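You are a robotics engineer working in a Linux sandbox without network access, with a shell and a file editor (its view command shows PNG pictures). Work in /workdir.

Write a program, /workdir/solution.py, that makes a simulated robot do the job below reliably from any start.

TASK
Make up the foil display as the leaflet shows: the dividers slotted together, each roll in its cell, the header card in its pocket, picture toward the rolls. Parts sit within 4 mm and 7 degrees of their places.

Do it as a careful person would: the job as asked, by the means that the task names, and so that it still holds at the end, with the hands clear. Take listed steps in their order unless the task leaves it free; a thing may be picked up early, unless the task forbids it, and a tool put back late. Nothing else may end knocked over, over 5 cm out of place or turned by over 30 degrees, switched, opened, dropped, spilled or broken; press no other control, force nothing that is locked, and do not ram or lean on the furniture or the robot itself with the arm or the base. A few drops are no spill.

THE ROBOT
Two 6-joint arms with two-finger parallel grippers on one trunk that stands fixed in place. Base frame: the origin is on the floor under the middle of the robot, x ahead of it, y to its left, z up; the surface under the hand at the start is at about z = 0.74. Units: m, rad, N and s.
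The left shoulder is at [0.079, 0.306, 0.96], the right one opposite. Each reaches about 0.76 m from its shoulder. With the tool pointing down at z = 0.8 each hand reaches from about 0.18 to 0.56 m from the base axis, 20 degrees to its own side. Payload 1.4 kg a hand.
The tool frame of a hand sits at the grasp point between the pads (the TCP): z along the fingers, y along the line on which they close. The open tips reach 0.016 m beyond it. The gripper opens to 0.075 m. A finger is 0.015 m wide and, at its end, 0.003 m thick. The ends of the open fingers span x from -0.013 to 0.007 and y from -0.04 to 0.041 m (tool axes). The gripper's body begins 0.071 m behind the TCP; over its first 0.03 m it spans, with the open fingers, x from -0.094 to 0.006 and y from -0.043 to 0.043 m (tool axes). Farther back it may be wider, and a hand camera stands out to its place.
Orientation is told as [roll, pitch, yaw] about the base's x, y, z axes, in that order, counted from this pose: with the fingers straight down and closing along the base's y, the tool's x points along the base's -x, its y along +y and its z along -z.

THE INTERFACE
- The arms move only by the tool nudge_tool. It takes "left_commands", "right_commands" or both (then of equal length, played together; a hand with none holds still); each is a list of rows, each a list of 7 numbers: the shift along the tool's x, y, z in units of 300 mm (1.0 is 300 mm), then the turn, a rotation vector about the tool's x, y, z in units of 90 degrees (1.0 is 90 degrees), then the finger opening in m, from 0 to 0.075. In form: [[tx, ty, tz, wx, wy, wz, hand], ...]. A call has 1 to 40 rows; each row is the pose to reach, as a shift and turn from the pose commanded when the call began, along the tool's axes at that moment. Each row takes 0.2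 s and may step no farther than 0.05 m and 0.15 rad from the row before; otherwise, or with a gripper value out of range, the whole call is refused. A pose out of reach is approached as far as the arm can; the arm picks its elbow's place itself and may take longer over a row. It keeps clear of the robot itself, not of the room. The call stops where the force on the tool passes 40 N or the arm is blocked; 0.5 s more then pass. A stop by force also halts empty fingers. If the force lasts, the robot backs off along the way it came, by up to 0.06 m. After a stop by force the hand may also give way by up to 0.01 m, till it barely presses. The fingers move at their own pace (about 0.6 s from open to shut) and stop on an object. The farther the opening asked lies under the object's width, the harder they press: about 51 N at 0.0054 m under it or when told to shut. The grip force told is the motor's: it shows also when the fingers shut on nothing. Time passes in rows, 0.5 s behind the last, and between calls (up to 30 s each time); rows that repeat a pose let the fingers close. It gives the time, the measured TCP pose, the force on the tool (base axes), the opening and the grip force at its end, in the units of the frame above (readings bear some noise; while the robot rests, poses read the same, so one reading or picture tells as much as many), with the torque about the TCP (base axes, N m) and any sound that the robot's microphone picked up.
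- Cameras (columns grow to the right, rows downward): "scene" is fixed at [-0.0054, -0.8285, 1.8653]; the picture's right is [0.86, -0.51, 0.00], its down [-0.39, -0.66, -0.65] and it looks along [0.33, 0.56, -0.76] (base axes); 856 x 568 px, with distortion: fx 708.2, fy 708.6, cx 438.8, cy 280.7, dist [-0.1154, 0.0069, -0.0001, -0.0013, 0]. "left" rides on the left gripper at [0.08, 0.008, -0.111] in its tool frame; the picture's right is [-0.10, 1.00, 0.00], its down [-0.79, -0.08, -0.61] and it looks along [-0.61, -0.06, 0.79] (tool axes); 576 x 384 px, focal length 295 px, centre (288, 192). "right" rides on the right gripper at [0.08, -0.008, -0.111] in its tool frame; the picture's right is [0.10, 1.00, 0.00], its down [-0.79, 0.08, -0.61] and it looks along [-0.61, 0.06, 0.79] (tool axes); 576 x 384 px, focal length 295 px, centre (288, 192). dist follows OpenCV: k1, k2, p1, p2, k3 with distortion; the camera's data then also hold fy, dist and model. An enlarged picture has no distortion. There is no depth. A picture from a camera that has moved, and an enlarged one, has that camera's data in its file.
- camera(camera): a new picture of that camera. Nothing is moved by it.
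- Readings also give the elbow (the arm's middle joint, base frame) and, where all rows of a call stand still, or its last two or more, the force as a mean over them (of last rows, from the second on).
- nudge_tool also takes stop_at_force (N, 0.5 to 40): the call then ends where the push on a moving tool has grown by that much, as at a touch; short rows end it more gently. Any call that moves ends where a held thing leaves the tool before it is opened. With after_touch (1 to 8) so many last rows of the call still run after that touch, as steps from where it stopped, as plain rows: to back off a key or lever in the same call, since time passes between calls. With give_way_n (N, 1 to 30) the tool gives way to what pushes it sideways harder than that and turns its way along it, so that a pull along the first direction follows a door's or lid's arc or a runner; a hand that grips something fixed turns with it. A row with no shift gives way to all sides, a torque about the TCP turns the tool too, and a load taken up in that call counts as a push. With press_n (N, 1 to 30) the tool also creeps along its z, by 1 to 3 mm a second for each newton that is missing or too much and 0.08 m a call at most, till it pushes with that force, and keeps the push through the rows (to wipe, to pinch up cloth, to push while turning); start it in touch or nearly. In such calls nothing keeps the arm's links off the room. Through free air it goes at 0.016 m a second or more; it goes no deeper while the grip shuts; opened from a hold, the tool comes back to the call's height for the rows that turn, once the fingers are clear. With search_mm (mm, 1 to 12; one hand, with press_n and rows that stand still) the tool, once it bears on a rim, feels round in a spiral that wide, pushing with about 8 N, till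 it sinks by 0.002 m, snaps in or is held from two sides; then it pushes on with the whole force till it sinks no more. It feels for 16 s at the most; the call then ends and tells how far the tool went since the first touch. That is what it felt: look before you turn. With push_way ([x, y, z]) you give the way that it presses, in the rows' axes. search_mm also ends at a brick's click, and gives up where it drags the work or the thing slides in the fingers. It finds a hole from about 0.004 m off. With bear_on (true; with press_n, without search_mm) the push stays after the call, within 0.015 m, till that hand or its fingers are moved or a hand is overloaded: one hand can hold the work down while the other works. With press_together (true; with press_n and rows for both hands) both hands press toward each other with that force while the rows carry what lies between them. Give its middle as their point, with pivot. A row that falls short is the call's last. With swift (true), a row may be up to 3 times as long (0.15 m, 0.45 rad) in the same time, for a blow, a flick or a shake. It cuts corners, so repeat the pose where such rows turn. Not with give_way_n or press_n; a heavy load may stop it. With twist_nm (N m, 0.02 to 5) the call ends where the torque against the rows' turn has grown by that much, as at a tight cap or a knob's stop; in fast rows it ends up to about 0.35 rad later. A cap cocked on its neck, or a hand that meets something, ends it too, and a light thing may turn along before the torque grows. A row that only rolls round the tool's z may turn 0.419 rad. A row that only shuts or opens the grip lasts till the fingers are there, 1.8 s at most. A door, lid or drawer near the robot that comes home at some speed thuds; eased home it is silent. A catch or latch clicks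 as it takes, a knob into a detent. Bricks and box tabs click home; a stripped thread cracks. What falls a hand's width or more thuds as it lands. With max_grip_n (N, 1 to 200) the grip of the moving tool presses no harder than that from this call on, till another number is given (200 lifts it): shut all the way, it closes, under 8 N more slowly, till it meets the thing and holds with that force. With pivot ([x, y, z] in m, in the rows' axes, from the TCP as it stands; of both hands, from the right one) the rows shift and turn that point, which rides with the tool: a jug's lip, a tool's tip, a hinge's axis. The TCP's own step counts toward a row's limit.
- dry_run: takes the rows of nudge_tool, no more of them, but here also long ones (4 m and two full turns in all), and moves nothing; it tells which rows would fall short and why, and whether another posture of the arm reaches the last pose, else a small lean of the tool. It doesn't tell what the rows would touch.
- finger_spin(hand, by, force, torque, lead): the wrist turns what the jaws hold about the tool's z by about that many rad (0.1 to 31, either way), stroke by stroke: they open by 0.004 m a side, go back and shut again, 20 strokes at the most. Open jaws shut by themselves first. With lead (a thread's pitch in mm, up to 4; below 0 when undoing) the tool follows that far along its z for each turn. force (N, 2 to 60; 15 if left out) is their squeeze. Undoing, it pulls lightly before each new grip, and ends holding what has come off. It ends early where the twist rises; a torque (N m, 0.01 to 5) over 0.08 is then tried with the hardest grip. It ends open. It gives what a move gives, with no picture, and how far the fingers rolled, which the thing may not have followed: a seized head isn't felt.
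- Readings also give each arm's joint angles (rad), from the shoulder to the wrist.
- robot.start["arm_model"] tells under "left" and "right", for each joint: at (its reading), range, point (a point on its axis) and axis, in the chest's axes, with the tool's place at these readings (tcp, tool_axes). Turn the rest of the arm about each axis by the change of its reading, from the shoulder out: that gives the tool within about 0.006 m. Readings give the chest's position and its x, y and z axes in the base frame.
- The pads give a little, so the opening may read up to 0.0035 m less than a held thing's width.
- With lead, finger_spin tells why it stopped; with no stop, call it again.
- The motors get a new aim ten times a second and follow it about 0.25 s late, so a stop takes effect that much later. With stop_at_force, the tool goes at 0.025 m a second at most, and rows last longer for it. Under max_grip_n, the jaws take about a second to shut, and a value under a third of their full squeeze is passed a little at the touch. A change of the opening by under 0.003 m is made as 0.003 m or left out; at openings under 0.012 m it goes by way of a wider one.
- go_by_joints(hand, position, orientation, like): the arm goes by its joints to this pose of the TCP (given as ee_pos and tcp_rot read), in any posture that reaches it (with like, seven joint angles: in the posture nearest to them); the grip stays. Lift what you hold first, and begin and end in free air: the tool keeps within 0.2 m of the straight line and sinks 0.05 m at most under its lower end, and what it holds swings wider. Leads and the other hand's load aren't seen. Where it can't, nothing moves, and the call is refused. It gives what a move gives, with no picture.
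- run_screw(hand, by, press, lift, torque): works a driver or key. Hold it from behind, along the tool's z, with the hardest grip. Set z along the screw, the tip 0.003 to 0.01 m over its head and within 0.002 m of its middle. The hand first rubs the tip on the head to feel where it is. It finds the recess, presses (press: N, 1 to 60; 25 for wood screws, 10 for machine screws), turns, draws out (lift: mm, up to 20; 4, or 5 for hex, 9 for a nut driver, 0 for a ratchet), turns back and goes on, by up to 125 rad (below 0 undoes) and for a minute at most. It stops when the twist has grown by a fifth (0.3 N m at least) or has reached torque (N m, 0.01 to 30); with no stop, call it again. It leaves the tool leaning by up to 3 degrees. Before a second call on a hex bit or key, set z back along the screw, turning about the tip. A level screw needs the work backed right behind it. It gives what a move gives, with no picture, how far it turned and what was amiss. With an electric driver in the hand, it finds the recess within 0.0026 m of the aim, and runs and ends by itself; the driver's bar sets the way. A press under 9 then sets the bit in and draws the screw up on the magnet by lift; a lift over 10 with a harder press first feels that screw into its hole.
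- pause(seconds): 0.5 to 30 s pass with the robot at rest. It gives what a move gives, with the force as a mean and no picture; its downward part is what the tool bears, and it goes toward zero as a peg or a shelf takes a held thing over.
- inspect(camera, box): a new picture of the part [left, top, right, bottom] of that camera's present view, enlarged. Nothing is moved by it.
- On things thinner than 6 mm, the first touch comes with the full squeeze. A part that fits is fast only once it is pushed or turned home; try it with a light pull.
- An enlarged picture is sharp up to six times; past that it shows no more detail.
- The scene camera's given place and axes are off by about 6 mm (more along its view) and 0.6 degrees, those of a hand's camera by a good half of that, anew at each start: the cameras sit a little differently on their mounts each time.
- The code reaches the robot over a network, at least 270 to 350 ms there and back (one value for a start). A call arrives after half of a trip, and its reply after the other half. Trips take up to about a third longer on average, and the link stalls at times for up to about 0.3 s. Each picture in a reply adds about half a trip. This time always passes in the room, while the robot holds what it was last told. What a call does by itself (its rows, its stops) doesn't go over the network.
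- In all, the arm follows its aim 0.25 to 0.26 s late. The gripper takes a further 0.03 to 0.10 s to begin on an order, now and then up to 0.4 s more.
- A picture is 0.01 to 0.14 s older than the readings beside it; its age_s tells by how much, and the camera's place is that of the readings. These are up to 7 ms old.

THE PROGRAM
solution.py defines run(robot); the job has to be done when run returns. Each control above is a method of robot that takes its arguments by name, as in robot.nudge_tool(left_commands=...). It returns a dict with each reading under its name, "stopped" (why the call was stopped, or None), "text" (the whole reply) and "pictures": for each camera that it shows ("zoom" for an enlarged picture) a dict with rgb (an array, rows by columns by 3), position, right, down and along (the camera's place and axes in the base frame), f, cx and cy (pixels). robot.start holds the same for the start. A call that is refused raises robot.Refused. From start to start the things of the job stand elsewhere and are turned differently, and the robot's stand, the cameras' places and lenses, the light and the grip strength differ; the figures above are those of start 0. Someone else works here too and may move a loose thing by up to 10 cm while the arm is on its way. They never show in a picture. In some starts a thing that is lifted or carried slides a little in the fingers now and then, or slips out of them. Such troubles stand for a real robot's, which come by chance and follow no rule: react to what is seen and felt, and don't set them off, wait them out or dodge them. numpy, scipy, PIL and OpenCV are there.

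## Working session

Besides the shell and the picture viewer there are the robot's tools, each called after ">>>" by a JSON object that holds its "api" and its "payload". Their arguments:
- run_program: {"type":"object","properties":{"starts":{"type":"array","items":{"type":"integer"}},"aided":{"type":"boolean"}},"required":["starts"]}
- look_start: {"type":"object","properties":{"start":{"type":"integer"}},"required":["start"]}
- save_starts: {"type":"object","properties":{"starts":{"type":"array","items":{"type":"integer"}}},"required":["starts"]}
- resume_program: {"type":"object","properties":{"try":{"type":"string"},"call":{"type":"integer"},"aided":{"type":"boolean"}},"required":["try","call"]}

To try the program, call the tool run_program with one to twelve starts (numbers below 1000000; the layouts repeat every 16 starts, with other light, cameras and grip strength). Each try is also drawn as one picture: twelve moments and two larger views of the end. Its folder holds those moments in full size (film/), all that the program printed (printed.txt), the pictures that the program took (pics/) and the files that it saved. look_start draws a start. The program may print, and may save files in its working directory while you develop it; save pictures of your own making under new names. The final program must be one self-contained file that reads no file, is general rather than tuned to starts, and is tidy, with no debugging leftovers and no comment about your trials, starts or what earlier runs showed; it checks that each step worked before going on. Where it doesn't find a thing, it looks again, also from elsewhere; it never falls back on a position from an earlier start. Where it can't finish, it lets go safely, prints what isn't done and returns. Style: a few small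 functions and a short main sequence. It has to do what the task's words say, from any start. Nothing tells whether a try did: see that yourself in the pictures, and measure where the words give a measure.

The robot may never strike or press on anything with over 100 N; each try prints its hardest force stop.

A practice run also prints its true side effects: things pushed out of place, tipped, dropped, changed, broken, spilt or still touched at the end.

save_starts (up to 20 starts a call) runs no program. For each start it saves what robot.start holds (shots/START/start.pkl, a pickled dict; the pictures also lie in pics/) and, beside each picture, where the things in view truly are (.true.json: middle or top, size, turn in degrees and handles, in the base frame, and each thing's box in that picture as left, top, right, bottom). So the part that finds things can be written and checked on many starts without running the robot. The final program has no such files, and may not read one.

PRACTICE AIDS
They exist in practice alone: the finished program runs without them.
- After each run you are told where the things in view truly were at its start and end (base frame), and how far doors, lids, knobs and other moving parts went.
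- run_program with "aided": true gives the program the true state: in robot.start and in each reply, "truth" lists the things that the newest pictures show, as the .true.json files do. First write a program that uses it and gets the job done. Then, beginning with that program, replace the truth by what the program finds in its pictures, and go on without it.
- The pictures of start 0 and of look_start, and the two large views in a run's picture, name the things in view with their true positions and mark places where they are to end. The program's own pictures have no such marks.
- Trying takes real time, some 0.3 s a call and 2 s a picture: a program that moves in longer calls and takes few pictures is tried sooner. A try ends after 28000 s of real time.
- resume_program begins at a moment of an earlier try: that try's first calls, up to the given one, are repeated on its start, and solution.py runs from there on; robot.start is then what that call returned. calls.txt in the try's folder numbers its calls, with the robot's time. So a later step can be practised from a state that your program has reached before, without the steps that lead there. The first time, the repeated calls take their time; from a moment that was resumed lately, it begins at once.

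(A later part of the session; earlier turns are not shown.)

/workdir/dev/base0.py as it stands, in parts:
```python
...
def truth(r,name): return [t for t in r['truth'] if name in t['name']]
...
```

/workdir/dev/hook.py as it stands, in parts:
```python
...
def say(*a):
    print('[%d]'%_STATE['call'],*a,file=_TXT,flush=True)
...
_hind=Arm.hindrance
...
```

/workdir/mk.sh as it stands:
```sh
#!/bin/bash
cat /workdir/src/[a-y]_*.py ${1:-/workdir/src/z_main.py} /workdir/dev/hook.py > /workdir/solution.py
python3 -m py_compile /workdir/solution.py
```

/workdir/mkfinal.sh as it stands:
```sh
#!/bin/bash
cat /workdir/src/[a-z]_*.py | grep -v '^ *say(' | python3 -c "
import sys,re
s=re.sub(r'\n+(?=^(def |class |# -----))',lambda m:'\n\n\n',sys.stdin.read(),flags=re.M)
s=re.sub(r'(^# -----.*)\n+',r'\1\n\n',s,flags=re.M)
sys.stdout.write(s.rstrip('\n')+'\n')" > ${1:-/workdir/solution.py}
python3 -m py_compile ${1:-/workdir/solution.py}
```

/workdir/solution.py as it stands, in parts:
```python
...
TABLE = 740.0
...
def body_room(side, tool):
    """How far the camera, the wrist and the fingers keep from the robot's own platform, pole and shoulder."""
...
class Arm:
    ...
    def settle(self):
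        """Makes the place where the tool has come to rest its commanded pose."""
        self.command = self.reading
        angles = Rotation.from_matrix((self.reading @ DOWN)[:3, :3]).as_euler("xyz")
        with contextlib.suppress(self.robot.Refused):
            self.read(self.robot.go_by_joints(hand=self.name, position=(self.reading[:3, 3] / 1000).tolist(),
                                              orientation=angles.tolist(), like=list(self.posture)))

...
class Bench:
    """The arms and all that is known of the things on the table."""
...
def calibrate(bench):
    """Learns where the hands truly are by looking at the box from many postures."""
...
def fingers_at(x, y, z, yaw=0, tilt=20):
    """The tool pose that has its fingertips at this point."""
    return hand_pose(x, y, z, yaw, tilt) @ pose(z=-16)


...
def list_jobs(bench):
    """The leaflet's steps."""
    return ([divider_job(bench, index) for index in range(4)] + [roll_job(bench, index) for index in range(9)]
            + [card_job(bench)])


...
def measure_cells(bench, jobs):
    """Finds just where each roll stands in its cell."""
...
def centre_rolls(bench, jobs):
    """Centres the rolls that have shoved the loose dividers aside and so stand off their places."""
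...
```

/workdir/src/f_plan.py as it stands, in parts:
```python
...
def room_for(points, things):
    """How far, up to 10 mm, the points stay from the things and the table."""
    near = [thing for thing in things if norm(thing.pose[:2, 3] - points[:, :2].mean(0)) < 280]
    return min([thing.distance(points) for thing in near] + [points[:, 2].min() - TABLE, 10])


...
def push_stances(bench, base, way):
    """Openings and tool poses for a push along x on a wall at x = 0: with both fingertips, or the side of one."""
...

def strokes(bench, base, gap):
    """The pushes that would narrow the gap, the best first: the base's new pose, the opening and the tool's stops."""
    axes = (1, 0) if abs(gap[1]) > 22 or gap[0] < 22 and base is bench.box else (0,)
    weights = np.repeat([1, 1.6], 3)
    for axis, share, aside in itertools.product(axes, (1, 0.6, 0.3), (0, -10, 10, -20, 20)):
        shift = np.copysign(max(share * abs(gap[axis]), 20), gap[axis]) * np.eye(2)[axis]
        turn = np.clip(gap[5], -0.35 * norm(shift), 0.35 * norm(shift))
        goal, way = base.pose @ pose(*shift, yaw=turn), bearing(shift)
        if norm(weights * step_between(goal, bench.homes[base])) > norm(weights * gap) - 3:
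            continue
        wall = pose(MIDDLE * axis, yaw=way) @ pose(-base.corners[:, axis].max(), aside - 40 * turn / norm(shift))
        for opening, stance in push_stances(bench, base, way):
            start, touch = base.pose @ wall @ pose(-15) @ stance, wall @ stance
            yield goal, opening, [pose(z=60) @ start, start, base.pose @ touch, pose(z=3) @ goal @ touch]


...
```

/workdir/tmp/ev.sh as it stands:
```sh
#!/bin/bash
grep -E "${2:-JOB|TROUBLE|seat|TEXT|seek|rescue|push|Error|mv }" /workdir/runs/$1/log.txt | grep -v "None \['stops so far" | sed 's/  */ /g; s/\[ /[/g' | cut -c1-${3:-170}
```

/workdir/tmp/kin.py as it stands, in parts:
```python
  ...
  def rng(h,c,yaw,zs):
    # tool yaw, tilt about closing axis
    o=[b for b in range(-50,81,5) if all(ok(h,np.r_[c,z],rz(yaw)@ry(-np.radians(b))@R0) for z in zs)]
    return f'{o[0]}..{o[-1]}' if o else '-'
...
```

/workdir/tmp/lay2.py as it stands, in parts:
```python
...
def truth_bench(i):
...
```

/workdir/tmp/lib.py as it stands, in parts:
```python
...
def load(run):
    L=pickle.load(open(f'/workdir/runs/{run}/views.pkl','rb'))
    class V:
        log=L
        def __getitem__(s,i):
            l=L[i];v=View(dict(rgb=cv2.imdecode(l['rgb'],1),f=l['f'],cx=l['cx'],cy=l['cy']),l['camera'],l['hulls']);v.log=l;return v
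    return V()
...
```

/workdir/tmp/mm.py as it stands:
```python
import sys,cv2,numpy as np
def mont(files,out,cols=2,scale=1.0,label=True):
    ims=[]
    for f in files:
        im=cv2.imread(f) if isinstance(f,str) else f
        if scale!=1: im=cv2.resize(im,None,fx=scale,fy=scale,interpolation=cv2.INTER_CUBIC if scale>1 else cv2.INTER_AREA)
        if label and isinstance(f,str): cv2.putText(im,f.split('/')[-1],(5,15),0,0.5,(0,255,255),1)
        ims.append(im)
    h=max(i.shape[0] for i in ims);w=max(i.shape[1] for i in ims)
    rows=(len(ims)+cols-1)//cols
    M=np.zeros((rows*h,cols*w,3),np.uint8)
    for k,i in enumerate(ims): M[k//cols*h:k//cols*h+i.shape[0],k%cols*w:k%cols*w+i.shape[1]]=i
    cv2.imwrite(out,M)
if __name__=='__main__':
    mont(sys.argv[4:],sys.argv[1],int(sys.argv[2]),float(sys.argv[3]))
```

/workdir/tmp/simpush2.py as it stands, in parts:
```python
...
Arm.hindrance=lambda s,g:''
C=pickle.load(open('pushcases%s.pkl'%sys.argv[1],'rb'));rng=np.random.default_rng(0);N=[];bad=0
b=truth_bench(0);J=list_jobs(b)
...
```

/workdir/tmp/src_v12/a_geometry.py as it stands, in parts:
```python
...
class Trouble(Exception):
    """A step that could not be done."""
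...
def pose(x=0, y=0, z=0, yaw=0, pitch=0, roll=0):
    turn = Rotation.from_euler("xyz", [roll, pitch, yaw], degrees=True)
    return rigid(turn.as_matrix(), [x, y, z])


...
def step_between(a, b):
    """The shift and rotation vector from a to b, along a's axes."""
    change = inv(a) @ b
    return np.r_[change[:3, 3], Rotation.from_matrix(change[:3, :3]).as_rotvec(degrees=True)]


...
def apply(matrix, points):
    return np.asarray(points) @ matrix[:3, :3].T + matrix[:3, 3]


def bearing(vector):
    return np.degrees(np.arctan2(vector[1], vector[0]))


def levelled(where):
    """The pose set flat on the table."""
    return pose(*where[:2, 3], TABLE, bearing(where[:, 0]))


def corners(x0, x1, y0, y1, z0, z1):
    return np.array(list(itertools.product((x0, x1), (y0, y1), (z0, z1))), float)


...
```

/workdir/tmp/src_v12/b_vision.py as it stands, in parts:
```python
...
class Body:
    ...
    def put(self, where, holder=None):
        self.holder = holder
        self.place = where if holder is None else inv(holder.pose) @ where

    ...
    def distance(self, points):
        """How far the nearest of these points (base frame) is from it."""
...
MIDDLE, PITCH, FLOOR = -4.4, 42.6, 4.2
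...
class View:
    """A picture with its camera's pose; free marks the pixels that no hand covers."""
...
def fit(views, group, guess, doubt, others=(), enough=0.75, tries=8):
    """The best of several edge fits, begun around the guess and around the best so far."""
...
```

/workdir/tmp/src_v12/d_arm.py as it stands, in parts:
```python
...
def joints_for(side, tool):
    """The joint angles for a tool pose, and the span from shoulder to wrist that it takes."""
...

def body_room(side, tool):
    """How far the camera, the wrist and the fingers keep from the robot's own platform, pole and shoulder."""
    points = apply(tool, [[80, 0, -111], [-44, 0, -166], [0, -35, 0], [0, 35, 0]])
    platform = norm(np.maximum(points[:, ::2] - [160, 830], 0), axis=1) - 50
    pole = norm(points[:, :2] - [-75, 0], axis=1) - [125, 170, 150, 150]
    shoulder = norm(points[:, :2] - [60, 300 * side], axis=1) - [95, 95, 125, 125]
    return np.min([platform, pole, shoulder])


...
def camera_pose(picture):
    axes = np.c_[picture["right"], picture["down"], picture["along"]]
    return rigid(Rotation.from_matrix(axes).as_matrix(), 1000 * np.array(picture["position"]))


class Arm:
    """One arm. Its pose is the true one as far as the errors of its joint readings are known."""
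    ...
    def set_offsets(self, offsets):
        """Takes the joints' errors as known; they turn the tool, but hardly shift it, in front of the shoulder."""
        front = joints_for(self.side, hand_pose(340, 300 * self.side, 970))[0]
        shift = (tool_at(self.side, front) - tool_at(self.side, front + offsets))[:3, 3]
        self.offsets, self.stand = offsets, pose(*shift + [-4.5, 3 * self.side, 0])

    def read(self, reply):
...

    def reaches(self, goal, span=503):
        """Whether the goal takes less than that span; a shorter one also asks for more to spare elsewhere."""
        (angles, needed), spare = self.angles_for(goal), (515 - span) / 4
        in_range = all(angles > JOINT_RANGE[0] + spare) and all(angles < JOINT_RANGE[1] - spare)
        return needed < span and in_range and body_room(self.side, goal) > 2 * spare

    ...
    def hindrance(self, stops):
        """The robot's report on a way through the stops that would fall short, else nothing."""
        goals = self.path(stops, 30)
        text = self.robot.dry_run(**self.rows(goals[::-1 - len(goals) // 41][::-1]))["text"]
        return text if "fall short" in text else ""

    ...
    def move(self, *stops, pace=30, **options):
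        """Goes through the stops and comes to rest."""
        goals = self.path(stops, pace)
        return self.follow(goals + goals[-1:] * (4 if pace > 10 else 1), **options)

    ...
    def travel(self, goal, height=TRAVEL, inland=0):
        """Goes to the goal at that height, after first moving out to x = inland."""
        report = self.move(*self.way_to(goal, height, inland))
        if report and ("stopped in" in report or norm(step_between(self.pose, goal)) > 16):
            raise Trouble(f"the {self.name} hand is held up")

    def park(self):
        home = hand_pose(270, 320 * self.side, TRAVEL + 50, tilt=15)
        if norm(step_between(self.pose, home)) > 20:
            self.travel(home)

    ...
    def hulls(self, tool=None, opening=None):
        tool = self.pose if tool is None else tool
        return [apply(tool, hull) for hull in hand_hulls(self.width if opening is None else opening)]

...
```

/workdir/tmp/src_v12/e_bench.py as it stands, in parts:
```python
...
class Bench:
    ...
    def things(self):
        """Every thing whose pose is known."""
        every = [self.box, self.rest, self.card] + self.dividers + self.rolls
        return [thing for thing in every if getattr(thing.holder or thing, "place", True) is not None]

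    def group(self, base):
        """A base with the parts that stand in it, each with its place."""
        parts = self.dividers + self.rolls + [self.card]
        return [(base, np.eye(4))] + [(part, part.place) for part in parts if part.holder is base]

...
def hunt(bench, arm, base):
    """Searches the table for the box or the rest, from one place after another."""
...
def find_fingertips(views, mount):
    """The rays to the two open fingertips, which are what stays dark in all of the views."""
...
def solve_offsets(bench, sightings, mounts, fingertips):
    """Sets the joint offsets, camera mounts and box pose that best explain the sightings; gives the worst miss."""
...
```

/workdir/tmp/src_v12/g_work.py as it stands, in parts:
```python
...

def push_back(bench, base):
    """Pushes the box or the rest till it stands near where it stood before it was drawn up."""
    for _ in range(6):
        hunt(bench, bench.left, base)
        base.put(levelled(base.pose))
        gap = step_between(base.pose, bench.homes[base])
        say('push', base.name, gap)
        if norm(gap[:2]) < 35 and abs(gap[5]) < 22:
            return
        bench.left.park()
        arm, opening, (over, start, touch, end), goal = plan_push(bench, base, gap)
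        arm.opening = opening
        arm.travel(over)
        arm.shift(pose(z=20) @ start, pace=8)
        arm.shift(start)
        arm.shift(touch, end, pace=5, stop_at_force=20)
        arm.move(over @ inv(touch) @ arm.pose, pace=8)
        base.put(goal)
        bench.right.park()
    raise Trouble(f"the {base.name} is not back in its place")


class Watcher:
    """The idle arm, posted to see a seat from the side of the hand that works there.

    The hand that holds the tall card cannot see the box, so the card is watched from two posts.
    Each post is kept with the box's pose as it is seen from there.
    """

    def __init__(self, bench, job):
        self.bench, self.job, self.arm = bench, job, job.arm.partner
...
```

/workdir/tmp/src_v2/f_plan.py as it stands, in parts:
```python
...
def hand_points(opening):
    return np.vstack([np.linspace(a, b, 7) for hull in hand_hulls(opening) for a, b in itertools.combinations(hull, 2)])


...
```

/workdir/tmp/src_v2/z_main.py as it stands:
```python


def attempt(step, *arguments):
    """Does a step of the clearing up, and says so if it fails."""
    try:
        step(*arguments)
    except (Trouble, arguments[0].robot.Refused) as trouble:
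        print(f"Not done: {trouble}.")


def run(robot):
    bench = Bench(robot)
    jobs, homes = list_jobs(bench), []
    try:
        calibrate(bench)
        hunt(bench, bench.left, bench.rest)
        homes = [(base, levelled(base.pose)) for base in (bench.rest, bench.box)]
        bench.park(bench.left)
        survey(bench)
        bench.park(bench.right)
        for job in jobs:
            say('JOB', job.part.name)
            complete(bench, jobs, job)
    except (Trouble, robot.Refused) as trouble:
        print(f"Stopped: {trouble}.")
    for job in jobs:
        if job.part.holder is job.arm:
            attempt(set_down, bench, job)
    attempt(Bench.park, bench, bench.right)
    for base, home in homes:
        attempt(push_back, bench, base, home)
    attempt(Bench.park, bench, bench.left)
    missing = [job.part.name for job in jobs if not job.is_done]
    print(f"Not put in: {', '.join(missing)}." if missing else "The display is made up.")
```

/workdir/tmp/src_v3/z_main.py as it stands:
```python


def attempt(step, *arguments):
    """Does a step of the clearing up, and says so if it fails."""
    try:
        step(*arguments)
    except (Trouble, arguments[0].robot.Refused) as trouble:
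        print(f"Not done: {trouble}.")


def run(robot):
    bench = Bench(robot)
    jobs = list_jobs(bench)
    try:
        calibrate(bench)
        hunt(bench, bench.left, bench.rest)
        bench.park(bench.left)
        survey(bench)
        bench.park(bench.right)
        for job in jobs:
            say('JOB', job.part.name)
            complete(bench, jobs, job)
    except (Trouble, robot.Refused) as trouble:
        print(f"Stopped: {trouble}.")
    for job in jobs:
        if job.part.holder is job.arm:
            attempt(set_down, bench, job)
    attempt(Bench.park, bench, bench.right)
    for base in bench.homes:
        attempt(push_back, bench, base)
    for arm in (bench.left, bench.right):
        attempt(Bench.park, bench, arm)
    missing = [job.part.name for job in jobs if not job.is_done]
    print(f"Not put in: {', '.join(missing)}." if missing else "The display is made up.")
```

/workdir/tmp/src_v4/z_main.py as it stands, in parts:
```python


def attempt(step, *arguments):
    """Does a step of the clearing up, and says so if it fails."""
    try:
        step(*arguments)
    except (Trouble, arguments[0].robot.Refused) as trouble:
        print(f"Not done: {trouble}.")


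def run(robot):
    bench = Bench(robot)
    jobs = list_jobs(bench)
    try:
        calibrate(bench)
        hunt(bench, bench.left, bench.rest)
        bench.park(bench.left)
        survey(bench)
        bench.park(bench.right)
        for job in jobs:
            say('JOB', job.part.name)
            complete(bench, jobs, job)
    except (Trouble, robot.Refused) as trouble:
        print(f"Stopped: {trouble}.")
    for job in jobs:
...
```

```bash
cd /workdir; python3 - <<'E'
p='src/f_plan.py';s=open(p).read()
a=s.index('def strokes')
s=s[:a]+'''def strokes(bench, base):
    """The pushes that would bring a base nearer home, the best first: its new pose, the opening and the stops."""
    gap, weights = step_between(base.pose, bench.homes[base]), np.repeat([1, 1.6], 3)
    axes = (1, 0) if abs(gap[1]) > 22 or gap[0] < 22 and base is bench.box else (0,)
    for axis, share, aside in itertools.product(axes, (1, 0.6, 0.3), (0, -10, 10, -20, 20)):
        shift = np.copysign(max(share * abs(gap[axis]), 20), gap[axis]) * np.eye(2)[axis]
        turn = np.clip(gap[5], -0.35 * norm(shift), 0.35 * norm(shift))
        goal, way = base.pose @ pose(*shift, yaw=turn), bearing(shift)
        if norm(weights * step_between(goal, bench.homes[base])) > norm(weights * gap) - 3:
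            continue
        wall = pose(MIDDLE * axis, yaw=way) @ pose(-base.corners[:, axis].max(), aside - 40 * turn / norm(shift))
        for opening, stance in push_stances(bench, base, way):
            start, touch = base.pose @ wall @ pose(-15) @ stance, wall @ stance
            yield goal, opening, [pose(z=60) @ start, start, base.pose @ touch, pose(z=3) @ goal @ touch]


def plan_push(bench, bases):
    """One of the bases, an arm, and a stroke that meets nothing else, the header card least of all."""
    for base in bases:
        others = [thing for thing in bench.things() if base not in (thing, thing.holder) or thing is bench.card]
        loose = [thing for thing in others if thing.holder is not base]
        for (goal, opening, stops), arm in itertools.product(strokes(bench, base), (bench.left, bench.right)):
            if arm.opening and all(arm.reaches(stop) for stop in stops):
                hand = np.vstack([apply(stop, hand_points(opening)) for stop in stops[:3]])
                has_room = all(thing.distance(hand) > (8 if thing is bench.card else 4) for thing in others)
                passes = room_for(apply(goal @ pose(z=10), base.points), loose) > 5
                if has_room and passes and "would meet" not in arm.hindrance(stops):
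                    return base, arm, opening, stops, goal
    raise Trouble(f"the {' and the '.join(base.name for base in bases)} cannot be pushed back")
'''
open(p,'w').write(s)
p='src/g_work.py';s=open(p).read()
a=s.index('def push_back');b=s.index('class Watcher')
s=s[:a]+'''def is_home(bench, base):
    """Looks whether the box or the rest stands near where it stood before it was drawn up."""
    hunt(bench, bench.left, base)
    base.put(levelled(base.pose))
    gap = step_between(base.pose, bench.homes[base])
    say('push', base.name, gap)
    return norm(gap[:2]) < 35 and abs(gap[5]) < 22


def push_back(bench):
    for _ in range(10):
        away = [base for base in bench.homes if not is_home(bench, base)]
        if not away:
            return
        bench.left.park()
        base, arm, opening, (over, start, touch, end), goal = plan_push(bench, away)
        say('stroke', base.name, arm.name, opening, apply(touch, [0, 0, 16]), step_between(base.pose, goal))
        arm.opening = opening
        arm.travel(over)
        arm.shift(pose(z=20) @ start, pace=8)
        arm.shift(start)
        say('  stroke start', (arm.pose - start)[:3, 3], arm.upthrust)
        arm.shift(touch, end, pace=5, stop_at_force=20)
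        say('  stroke end', (arm.pose - end)[:3, 3], arm.upthrust)
        arm.move(over @ inv(touch) @ arm.pose, pace=8)
        base.put(goal)
        bench.right.park()
    raise Trouble(f"the {base.name} is not back in its place")


'''+s[b:]
open(p,'w').write(s)
E
grep -n "push_back" src/*
```

```text
src/g_work.py:96:def push_back(bench):
src/z_main.py:14:    steps += [(push_back, bench, base) for base in bench.homes]
```

```bash
cd /workdir; python3 - <<'E'
p='src/z_main.py';s=open(p).read()
s=s.replace('''    steps += [(push_back, bench, base) for base in bench.homes]
    steps += [(centre_rolls, bench, jobs), (check_again, bench, jobs[-1]), (bench.left.park,), (bench.right.park,)]
    for step, *arguments in steps:
''','''    steps += [(push_back, bench), (centre_rolls, bench, jobs), (check_again, bench, jobs[-1])]
    for step, *arguments in steps + [(bench.left.park,), (bench.right.park,)]:
''')
open(p,'w').write(s)
E
cat > dev/x34.py <<'E'

def run(robot):
    st=dict(robot.start);st['pictures']={n:robot.r.camera(camera=n)['pictures'][n] for n in('left','right')};robot.start=st
    bench=Bench(robot);jobs=list_jobs(bench)
    for a in(bench.left,bench.right): a.settle()
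    for j in jobs: j.is_done=True;j.part.holder,j.part.place=bench.box,j.seat
    calibrate(bench);hunt(bench,bench.left,bench.rest)
    say('frame',bench.box.pose[:2,3],bench.rest.pose[:2,3],truth('box','rest'))
    bench.left.park();arm=bench.left;arm.opening=6
    for y in(200,300):
      for yaw,tilt in((-90,15),(90,15),(-90,0),(90,0)):
        o=[]
        for x in(250,235,220,205,190):
            g=pose(x,y,TABLE+8)@fingers_at(0,0,0,yaw,tilt);r=_hind(arm,[pose(z=60)@g,g])
            o.append('%d:%.0f:%s'%(x,min(body_room(1,g),body_room(1,pose(z=60)@g)),'ok' if not r else 'meet' if 'would meet' in r else 'short'))
        say('probe',y,yaw,tilt,*o,r[:200].replace('\n',' '))
    bench.homes={bench.rest:pose(536,210,TABLE,4),bench.box:pose(513,-10,TABLE,-29)}
    global push_stances
    _ps=push_stances
    push_stances=lambda b,base,way:_ps(b,base,way)[3*(base is b.box and way!=0):]
    bench.right.park();measure_cells(bench,jobs[4:13]);push_back(bench);centre_rolls(bench,jobs)
    bench.left.park();bench.right.park()
E
./mk.sh dev/x34.py; cd tmp; python3 -c "exec(open('../solution.py').read())"; sed -n 620,630p ../runs/072_start125/calls.txt
```

```text
620 1173.4 s nudge_tool
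621 1173.9 s inspect
622 1175.1 s dry_run
623 1180.0 s nudge_tool
624 1180.4 s dry_run
625 1184.6 s nudge_tool
626 1185.0 s camera
627 1187.0 s dry_run
628 1189.5 s nudge_tool
629 1190.0 s dry_run
630 1190.4 s dry_run
```

>>> {"api": "resume_program", "payload": {"try": "072_start125", "call": 626, "aided": true}}

```text
start 125: the program ran to its end; ended at 1831 s after 163 calls; force stops 0; side effects: none; picture: runs/073_start125/film.png
truly, at the start (base frame, m): display box middle [0.513, -0.01, 0.762], turned -119.0 degrees; slotted divider middle [0.446, 0.204, 0.766], turned -86.0 degrees; slotted divider middle [0.491, 0.207, 0.766], turned -86.0 degrees; slotted divider middle [0.536, 0.21, 0.766], turned -86.0 degrees; slotted divider middle [0.58, 0.213, 0.766], turned -86.0 degrees; header card middle [0.623, 0.216, 0.821], turned -86.0 degrees; gold foil roll middle [0.536, -0.339, 0.772], turned -91.0 degrees; silver foil roll middle [0.405, -0.149, 0.772], turned -120.0 degrees; orange foil roll middle [0.687, -0.249, 0.772], turned -120.0 degrees; red foil roll middle [0.438, -0.306, 0.772], turned -109.0 degrees; pink foil roll middle [0.618, -0.208, 0.772], turned -63.0 degrees; purple foil roll middle [0.543, -0.224, 0.772], turned -89.0 degrees; blue foil roll middle [0.336, -0.135, 0.772], turned -67.0 degrees; green foil roll middle [0.619, -0.3, 0.772], turned -119.0 degrees; black foil roll middle [0.54, -0.168, 0.772], turned -95.0 degrees; small letter t block middle [0.42, 0.54, 0.752], turned -98.0 degrees
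truly, at the end (base frame, m): display box middle [0.432, 0.049, 0.762], turned -78.0 degrees; slotted divider middle [0.449, 0.052, 0.764], turned -78.0 degrees; slotted divider middle [0.407, 0.044, 0.764], turned -78.0 degrees; slotted divider middle [0.432, 0.027, 0.764], turned 13.0 degrees; slotted divider middle [0.423, 0.069, 0.764], turned 12.0 degrees; header card middle [0.497, 0.064, 0.819], turned -78.0 degrees; gold foil roll middle [0.461, 0.101, 0.776], turned -31.0 degrees; silver foil roll middle [0.471, 0.056, 0.776], turned -87.0 degrees; orange foil roll middle [0.479, 0.015, 0.776], turned -106.0 degrees; red foil roll middle [0.42, 0.09, 0.776], turned -51.0 degrees; pink foil roll middle [0.426, 0.048, 0.776], turned -16.0 degrees; purple foil roll middle [0.437, 0.007, 0.776], turned -86.0 degrees; blue foil roll middle [0.376, 0.081, 0.776], turned -38.0 degrees; green foil roll middle [0.385, 0.039, 0.776], turned -65.0 degrees; black foil roll middle [0.396, -0.002, 0.776], turned -52.0 degrees; slotted rest middle [0.445, 0.204, 0.749], turned -87.0 degrees
Traceback (most recent call last):
  File "solution.py", line 1830, in run
    try: _run(_Robot(robot))
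         ~~~~^^^^^^^^^^^^^^^
  File "solution.py", line 1767, in run
    calibrate(bench);hunt(bench,bench.left,bench.rest)
    ~~~~~~~~~^^^^^^^
  File "solution.py", line 942, in calibrate
    raise Trouble("the hands could not be calibrated")
<run_path>.Trouble: the hands could not be calibrated
```

```bash
cd /workdir/tmp; cat > recal.py <<'E'
from lib import *
import json
D='/workdir/runs/%s/pics/'%sys.argv[1]
def pic(f):
    p=json.load(open(f[:-3]+'json'));p['rgb']=cv2.imread(f)[...,::-1];return p
class R: start=pickle.load(open('/workdir/shots/%s/start.pkl'%sys.argv[2],'rb'))
b=Bench(R);Z=sorted(glob.glob(D+'*zoom.png'))[:14];mounts={a:a.mount for a in(b.right,b.left)};S=[];F={}
b.box.put(pose(*map(float,sys.argv[3:7])))
for arm,fs in zip(mounts,(Z[:7],Z[7:])):
    V=[]
    for f in fs:
        p=pic(f);arm.joints=joints_for(arm.side,camera_pose(p)@inv(mounts[arm]))[0];V.append(View(p,arm.pose@arm.mount,arm.hulls()))
        w,q=fit(V[-1:],b.group(b.box),b.box.pose,(20,20,20,4,4,4),enough=.8,tries=30);print(q)
        if q>.65: S.append((arm,arm.angles,inv(V[-1].camera)@w));solve_offsets(b,S,mounts,F)
    F[arm]=find_fingertips(V,mounts[arm])
print(solve_offsets(b,S,mounts,F),b.box.pose[:2,3])
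pickle.dump({a.name:(a.offsets,a.mount) for a in mounts},open('/workdir/tmp/recal.pkl','wb'))
E
python3 - <<'E'
p='/workdir/dev/x34.py';s=open(p).read()
s=s.replace("    calibrate(bench);hunt","    for a in(bench.left,bench.right): o,a.mount=pickle.load(open('/workdir/tmp/recal.pkl','rb'))[a.name];a.set_offsets(o)\n    hunt(bench,bench.left,bench.box);hunt")
open(p,'w').write(s)
E
```

```text
(no output)
```

>>> {"api": "save_starts", "payload": {"starts": [125]}}

```text
shots/125: start.pkl, pics/000_scene.true.json, pics/000_right.true.json, pics/000_left.true.json
```

```bash
cd /workdir/tmp; python3 recal.py 072_start125 125 513 -10 740 -29 | tr '\n' ' '; cd ..; ./mk.sh dev/x34.py; cd tmp; python3 -c "exec(open('../solution.py').read())"
```

```text
0.9149441340782123 0.9415393654524088 0.9765657692844191 0.8958944281524927 0.9293966623876764 0.8930163447251114 0.9394679347127618 0.8904991948470211 0.9540719002201028 0.9712582173979515 0.8951372315035792 0.8751842027704094 0.9069205627398034 0.9433633459192562 2.1431347689098175 [511.64  -9.95] 
```

>>> {"api": "resume_program", "payload": {"try": "072_start125", "call": 626, "aided": true}}

```text
start 125: the program ran to its end; ended at 1447 s after 126 calls; force stops 0; side effects: none; picture: runs/075_start125/film.png
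truly, at the start (base frame, m): display box middle [0.513, -0.01, 0.762], turned -119.0 degrees; slotted divider middle [0.446, 0.204, 0.766], turned -86.0 degrees; slotted divider middle [0.491, 0.207, 0.766], turned -86.0 degrees; slotted divider middle [0.536, 0.21, 0.766], turned -86.0 degrees; slotted divider middle [0.58, 0.213, 0.766], turned -86.0 degrees; header card middle [0.623, 0.216, 0.821], turned -86.0 degrees; gold foil roll middle [0.536, -0.339, 0.772], turned -91.0 degrees; silver foil roll middle [0.405, -0.149, 0.772], turned -120.0 degrees; orange foil roll middle [0.687, -0.249, 0.772], turned -120.0 degrees; red foil roll middle [0.438, -0.306, 0.772], turned -109.0 degrees; pink foil roll middle [0.618, -0.208, 0.772], turned -63.0 degrees; purple foil roll middle [0.543, -0.224, 0.772], turned -89.0 degrees; blue foil roll middle [0.336, -0.135, 0.772], turned -67.0 degrees; green foil roll middle [0.619, -0.3, 0.772], turned -119.0 degrees; black foil roll middle [0.54, -0.168, 0.772], turned -95.0 degrees; small letter t block middle [0.42, 0.54, 0.752], turned -98.0 degrees
truly, at the end (base frame, m): display box middle [0.514, -0.024, 0.762], turned -117.0 degrees; slotted divider middle [0.528, -0.032, 0.764], turned -118.0 degrees; slotted divider middle [0.491, -0.012, 0.764], turned -118.0 degrees; slotted divider middle [0.499, -0.041, 0.764], turned -28.0 degrees; slotted divider middle [0.52, -0.003, 0.764], turned -29.0 degrees; header card middle [0.571, -0.054, 0.819], turned -117.0 degrees; gold foil roll middle [0.569, -0.003, 0.776], turned -71.0 degrees; silver foil roll middle [0.547, -0.044, 0.776], turned -128.0 degrees; orange foil roll middle [0.526, -0.081, 0.776], turned -147.0 degrees; red foil roll middle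 [0.53, 0.015, 0.776], turned -91.0 degrees; pink foil roll middle [0.508, -0.021, 0.776], turned -57.0 degrees; purple foil roll middle [0.49, -0.06, 0.776], turned -128.0 degrees; blue foil roll middle [0.491, 0.037, 0.776], turned -78.0 degrees; green foil roll middle [0.471, -0.001, 0.776], turned -106.0 degrees; black foil roll middle [0.452, -0.039, 0.776], turned -94.0 degrees; small letter t block middle [0.42, 0.54, 0.752], turned -98.0 degrees
```

```bash
cd /workdir; tmp/ev.sh 074_start125 "frame|probe|stroke|cells|centre|ease|shut|TROUBLE|TEXT|push|Error" 260
```

```text
grep: /workdir/runs/074_start125/log.txt: No such file or directory
```

```bash
cd /workdir; tmp/ev.sh 075_start125 "frame|probe|stroke|cells|centre|ease|shut|TROUBLE|TEXT|push|Error" 300
```

```text
[11] frame [431.5 49.8] [444.4 207.4] [('display b', array([432., 49., 762.]), -78.0, 0), ('slotted r', array([445., 204., 749.]), -87.0, 0)]
[18] probe 200 -90 15 250:5:ok 235:-10:ok 220:-25:ok 205:-40:meet 190:-50:meet left hand would fall short: row 13, 14, 15, 16, 17 (row 13: the arm would meet the robot's body; short by 0.004 m and 0.035 rad; no clear posture reaches the last pose from here; it does with the tool
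[23] probe 200 90 15 250:5:short 235:-10:short 220:-25:short 205:-40:short 190:-50:meet left hand would fall short: row 13, 14, 15, 16, 17 (row 13: the arm would meet the robot's body; short by 0.004 m and 0.017 rad; no clear posture reaches the last pose from here)
[28] probe 200 -90 0 250:5:ok 235:-10:ok 220:-25:ok 205:-40:meet 190:-50:meet left hand would fall short: row 15, 16, 17, 18 (row 15: the arm would meet the robot's body; short by 0.015 m and 0.105 rad; no clear posture reaches the last pose from here; it does with the tool tur
[33] probe 200 90 0 250:5:ok 235:-10:ok 220:-25:ok 205:-40:meet 190:-50:meet left hand would fall short: row 14, 15, 16, 17, 18 (row 14: the arm would meet the robot's body; short by 0.005 m and 0.035 rad; no clear posture reaches the last pose from here; it does with the tool
[38] probe 300 -90 15 250:5:ok 235:-10:ok 220:-25:meet 205:-40:meet 190:-50:meet left hand would fall short: row 13, 14, 15, 16, 17 (row 13: the arm would meet the robot's body; short by 0.005 m and 0.035 rad; no clear posture reaches the last pose from here)
[43] probe 300 90 15 250:5:ok 235:-10:ok 220:-25:ok 205:-40:meet 190:-50:meet left hand would fall short: row 13, 14, 15, 16, 17 (row 13: the arm would meet the robot's body; short by 0.005 m and 0.035 rad; no clear posture reaches the last pose from here)
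[48] probe 300 -90 0 250:5:ok 235:-10:ok 220:-25:ok 205:-40:meet 190:-50:meet left hand would fall short: row 15, 16, 17, 18 (row 15: the arm would meet the robot's body; short by 0.013 m and 0.122 rad; no clear posture reaches the last pose from here; it does with the tool tur
[53] probe 300 90 0 250:5:ok 235:-10:ok 220:-25:meet 205:-40:meet 190:-50:meet left hand would fall short: row 14, 15, 16, 17, 18 (row 14: the arm would meet the robot's body; short by 0.008 m and 0.07 rad; no clear posture reaches the last pose from here)
[62] cells 1.6 2.2 0.8 0.9 1.6 0.7 1.7 1.4 0.7 | +1.1+1.1 +1.1-1.8 -0.3-0.8 +0.9+0.0 -1.5-0.3 +0.5+0.4 -1.5+0.8 -1.4+0.2 +0.7+0.1
[65] push rest [91.8 -1.5 0. 0. 0. 1.6]
[68] push box [66.6 -78.5 0. 0. 0. -41.3]
[71] stroke rest left 6 [325.4 202. 748. ] [91.8 0. 0. 0. 0. 1.6]
[75] stroke start [0.3 -0.9 -0.7] 0.9
[76] stroke end [-11.5 -1.8 -0.2] 3.6
[80] push rest [4.9 3.3 0. 0. 0. 1.8]
[83] push box [66.8 -77.7 0. 0. 0. -41.2]
[86] stroke box left 50 [405.5 121.4 770. ] [0. -77.7 0. 0. 0. -27.2]
[90] stroke start [0.3 -1.6 -0. ] 1.2
[91] stroke end [2.9 6.9 -0.8] 1.7
[95] push rest [4.9 2.1 0. 0. 0. 1.6]
[98] push box [67.9 15.8 0. 0. 0. -17.1]
[101] stroke box left 50 [368.9 14.5 764. ] [67.9 0. 0. 0. 0. -17.1]
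[105] stroke start [-0.8 0.1 0.6] 1.0
[106] stroke end [-3.3 0.8 -4.6] 2.0
[110] push rest [5.4 5.5 0. 0. 0. 1.9]
[113] push box [-5.9 10.8 0. 0. 0. -1.2]
[122] cells 1.9 2.1 1.8 1.0 1.9 0.6 2.3 2.5 1.5 | +1.2+1.5 +0.8-2.0 -1.0-1.5 +0.9+0.5 -1.8+0.2 -0.6+0.2 -1.4+1.9 -2.0+1.5 -1.2+0.9
```

```bash
cd /workdir; python3 - <<'E'
p='src/d_arm.py';s=open(p).read()
s=s.replace('def body_room(side, tool):','def body_room(side, tool, opening):').replace('[0, -35, 0], [0, 35, 0]])','[0, -opening / 2, 0], [0, opening / 2, 0]])')
s=s.replace('def reaches(self, goal, span=503):','def reaches(self, goal, span=503, opening=70):').replace('body_room(self.side, goal) >','body_room(self.side, goal, opening) >')
open(p,'w').write(s)
p='src/f_plan.py';s=open(p).read()
s=s.replace('all(arm.reaches(stop) for stop in stops)','all(arm.reaches(stop, opening=opening + 10) for stop in stops)')
open(p,'w').write(s)
E
grep -n "body_room\|opening=" src/*; cd tmp; cat > simpush.py <<'E'
from lay2 import *
Arm.hindrance=lambda s,g:''
C=pickle.load(open('pushcases%s.pkl'%sys.argv[1],'rb'));rng=np.random.default_rng(0);N=[];bad=0
b=truth_bench(0);J=list_jobs(b)
for j in J: j.part.holder,j.part.place=b.box,j.seat
if sys.argv[1]=='0': C+=[(125,pose(534,205,TABLE,3),pose(513,-10,TABLE,-29),pose(446,200,TABLE,3)@pose(*rng.normal(0,5,2)),pose(436,51,TABLE,12)@pose(*rng.normal(0,6,2),yaw=rng.normal(0,3)),rng.normal(0,[.7,.7,.8,2.5,2,2]),np.zeros(6)) for _ in range(20)]
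for n,(i,r0,b0,r,bx,ol,orr) in enumerate(C):
    b.rest.put(r);b.box.put(bx);b.left.set_offsets(ol);b.right.set_offsets(orr);o='';b.homes={b.rest:r0,b.box:b0}
    for k in range(10):
        G={base:step_between(base.pose,h) for base,h in b.homes.items()};away=[x for x,g in G.items() if not(norm(g[:2])<35 and abs(g[5])<22)]
        if not away: break
        try: base,arm,op,stops,goal=plan_push(b,away)
        except Trouble as e: o+=' FAIL %s %s'%(e,G[away[0]][[0,1,5]].round());break
        base.put(goal@pose(*rng.normal(0,3,2),yaw=rng.normal(0,2.5)))
        o+=' | %s %s %s%d h%.0f'%(base.name,G[base][[0,1,5]].astype(int),arm.name[0],op,apply(stops[2],[0,0,16])[2]-TABLE)
    else: o+=' FAIL10'
    N.append(k)
    if 'FAIL' in o: print(n,i,' '.join(o.split()),flush=True);bad+=1
print(bad,len(C),np.bincount(N))
E
export OMP_NUM_THREADS=1; time (python3 simpush.py 0 > o0.txt & python3 simpush.py 1 > o1.txt; wait); cat o0.txt o1.txt | cut -c1-250
```

```text
src/d_arm.py:39:def body_room(side, tool, opening):
src/d_arm.py:116:    def reaches(self, goal, span=503, opening=70):
src/d_arm.py:120:        return needed < span and in_range and body_room(self.side, goal, opening) > 2 * spare
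src/d_arm.py:224:    def hulls(self, tool=None, opening=None):
src/f_plan.py:377:            if arm.opening and all(arm.reaches(stop, opening=opening + 10) for stop in stops):
31 14 | rest [109 0 0] l6 h8 FAIL the box cannot be pushed back [ 107. -240. -65.]
1 56 [ 0  2 12 11 29  2]
0 64 [ 0  2 22 19 20  1]
real	1m3.581s
user	1m57.784s
sys	0m1.655s
```

```bash
cd /workdir/tmp; cat > q.py <<'E'
from lay2 import *
import collections
b=truth_bench(0);J=list_jobs(b)
for j in J: j.part.holder,j.part.place=b.box,j.seat
i,r0,b0,r,bx,ol,orr=pickle.load(open('pushcases0.pkl','rb'))[31];b.rest.put(r0);b.box.put(bx);b.left.set_offsets(ol);b.right.set_offsets(orr);base=b.box;b.homes={b.rest:r0,b.box:b0}
c=collections.Counter()
for goal,opening,stops in strokes(b,base):
    hand=np.vstack([apply(s,hand_points(opening)) for s in stops[:3]])
    c[(str(step_between(bx,goal)[:2].round()),opening,tuple(all(a.reaches(s,opening=opening+10) for s in stops) for a in(b.left,b.right)),bool(b.rest.distance(hand)>4),bool(b.card.distance(hand)>8),bool(room_for(apply(goal@pose(z=10),base.points),[b.rest])>5))]+=1
for k,v in c.items(): print(k,v)
print(b.rest.distance(apply(bx,base.points)))
E
python3 q.py
```

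```text
('[  -0. -240.]', 50, (False, False), True, False, True) 24
('[  -0. -240.]', 50, (False, False), True, True, True) 6
('[  -0. -144.]', 50, (False, False), True, False, True) 22
('[  -0. -144.]', 50, (False, False), True, True, True) 6
('[  -0. -144.]', 50, (True, False), True, False, True) 2
('[ -0. -72.]', 50, (False, False), True, False, True) 22
('[ -0. -72.]', 50, (False, False), True, True, True) 6
('[ -0. -72.]', 50, (True, False), True, False, True) 2
('[107.  -0.]', 50, (False, False), True, True, False) 15
('[107.  -0.]', 6, (False, False), True, True, False) 13
('[107.  -0.]', 6, (False, True), True, True, False) 3
('[107.  -0.]', 6, (True, False), True, True, False) 4
('[64.  0.]', 50, (False, False), True, True, False) 15
('[64.  0.]', 6, (False, False), True, True, False) 6
('[64.  0.]', 6, (False, True), True, True, False) 10
('[64.  0.]', 6, (True, False), True, True, False) 4
('[32.  0.]', 50, (False, False), True, True, False) 15
('[32.  0.]', 6, (False, False), True, True, False) 6
('[32.  0.]', 6, (False, True), True, True, False) 10
('[32.  0.]', 6, (True, False), True, True, False) 4
40.95150871640165
```

```bash
cd /workdir; ./mkfinal.sh; cp solution.py tmp/final_v5.py; rm -rf tmp/src_v13; cp -r src tmp/src_v13; wc -l solution.py; awk 'length>120' solution.py; grep -n "say(\|_STATE\|truth\|open(\|pickle" solution.py; cd tmp; cat > lint.py <<'E'
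import ast,builtins,re,collections,symtable
s=open('/workdir/solution.py').read();g={};exec(s,g)
t=ast.parse(s)
names=collections.Counter(re.findall(r'[A-Za-z_]\w*',s))
for n in ast.walk(t):
    if isinstance(n,(ast.FunctionDef,ast.ClassDef)) and names[n.name]<2: print('unused',n.name)
for n in t.body:
    if isinstance(n,ast.Assign):
        for m in ast.walk(n.targets[0]):
            if isinstance(m,ast.Name) and names[m.id]<2: print('unused',m.id)
def walk(tb):
    for sy in tb.get_symbols():
        if sy.is_global() and sy.is_referenced() and sy.get_name() not in g and not hasattr(builtins,sy.get_name()): print('undefined',sy.get_name(),tb.get_name())
    for c in tb.get_children(): walk(c)
walk(symtable.symtable(s,'s','exec'))
print('ok')
E
python3 lint.py; tail -42 ../solution.py
```

```text
1782 solution.py
unused run
ok
    raise Trouble(f"the {job.part.name} could not be put in")


def check_again(bench, job):
    """A last look at a part that was in, now that the box has been pushed."""
    if job.is_done:
        views = find(bench, bench.left, bench.box, (25, -25))
        job.is_done = False
        check_seat(bench, job, views)


def clear_up(bench, jobs):
    """Empties the hands, puts back what was drawn up and parks the arms; says what of that fails."""
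    steps = [(set_down, bench, job) for job in jobs if job.part.holder is job.arm] + [(bench.right.park,)]
    steps += [(push_back, bench), (centre_rolls, bench, jobs), (check_again, bench, jobs[-1])]
    for step, *arguments in steps + [(bench.left.park,), (bench.right.park,)]:
        try:
            step(*arguments)
        except (Trouble, bench.robot.Refused) as trouble:
            print(f"Not done: {trouble}.")


def run(robot):
    bench = Bench(robot)
    jobs = list_jobs(bench)
    try:
        calibrate(bench)
        hunt(bench, bench.left, bench.rest)
        bench.homes = {base: levelled(base.pose) for base in (bench.rest, bench.box)}
        bench.left.park()
        survey(bench)
        for arm, own_jobs in itertools.groupby(jobs, lambda job: job.arm):
            arm.partner.park()
            for job in own_jobs:
                complete(bench, jobs, job)
            if job.part.is_round:
                centre_rolls(bench, jobs)
    except (Trouble, robot.Refused) as trouble:
        print(f"Stopped: {trouble}.")
    clear_up(bench, jobs)
    missing = [job.part.name for job in jobs if not job.is_done or off_seat(job) > 4]
    print(f"Not in place: {', '.join(missing)}." if missing else "The display is made up.")
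```

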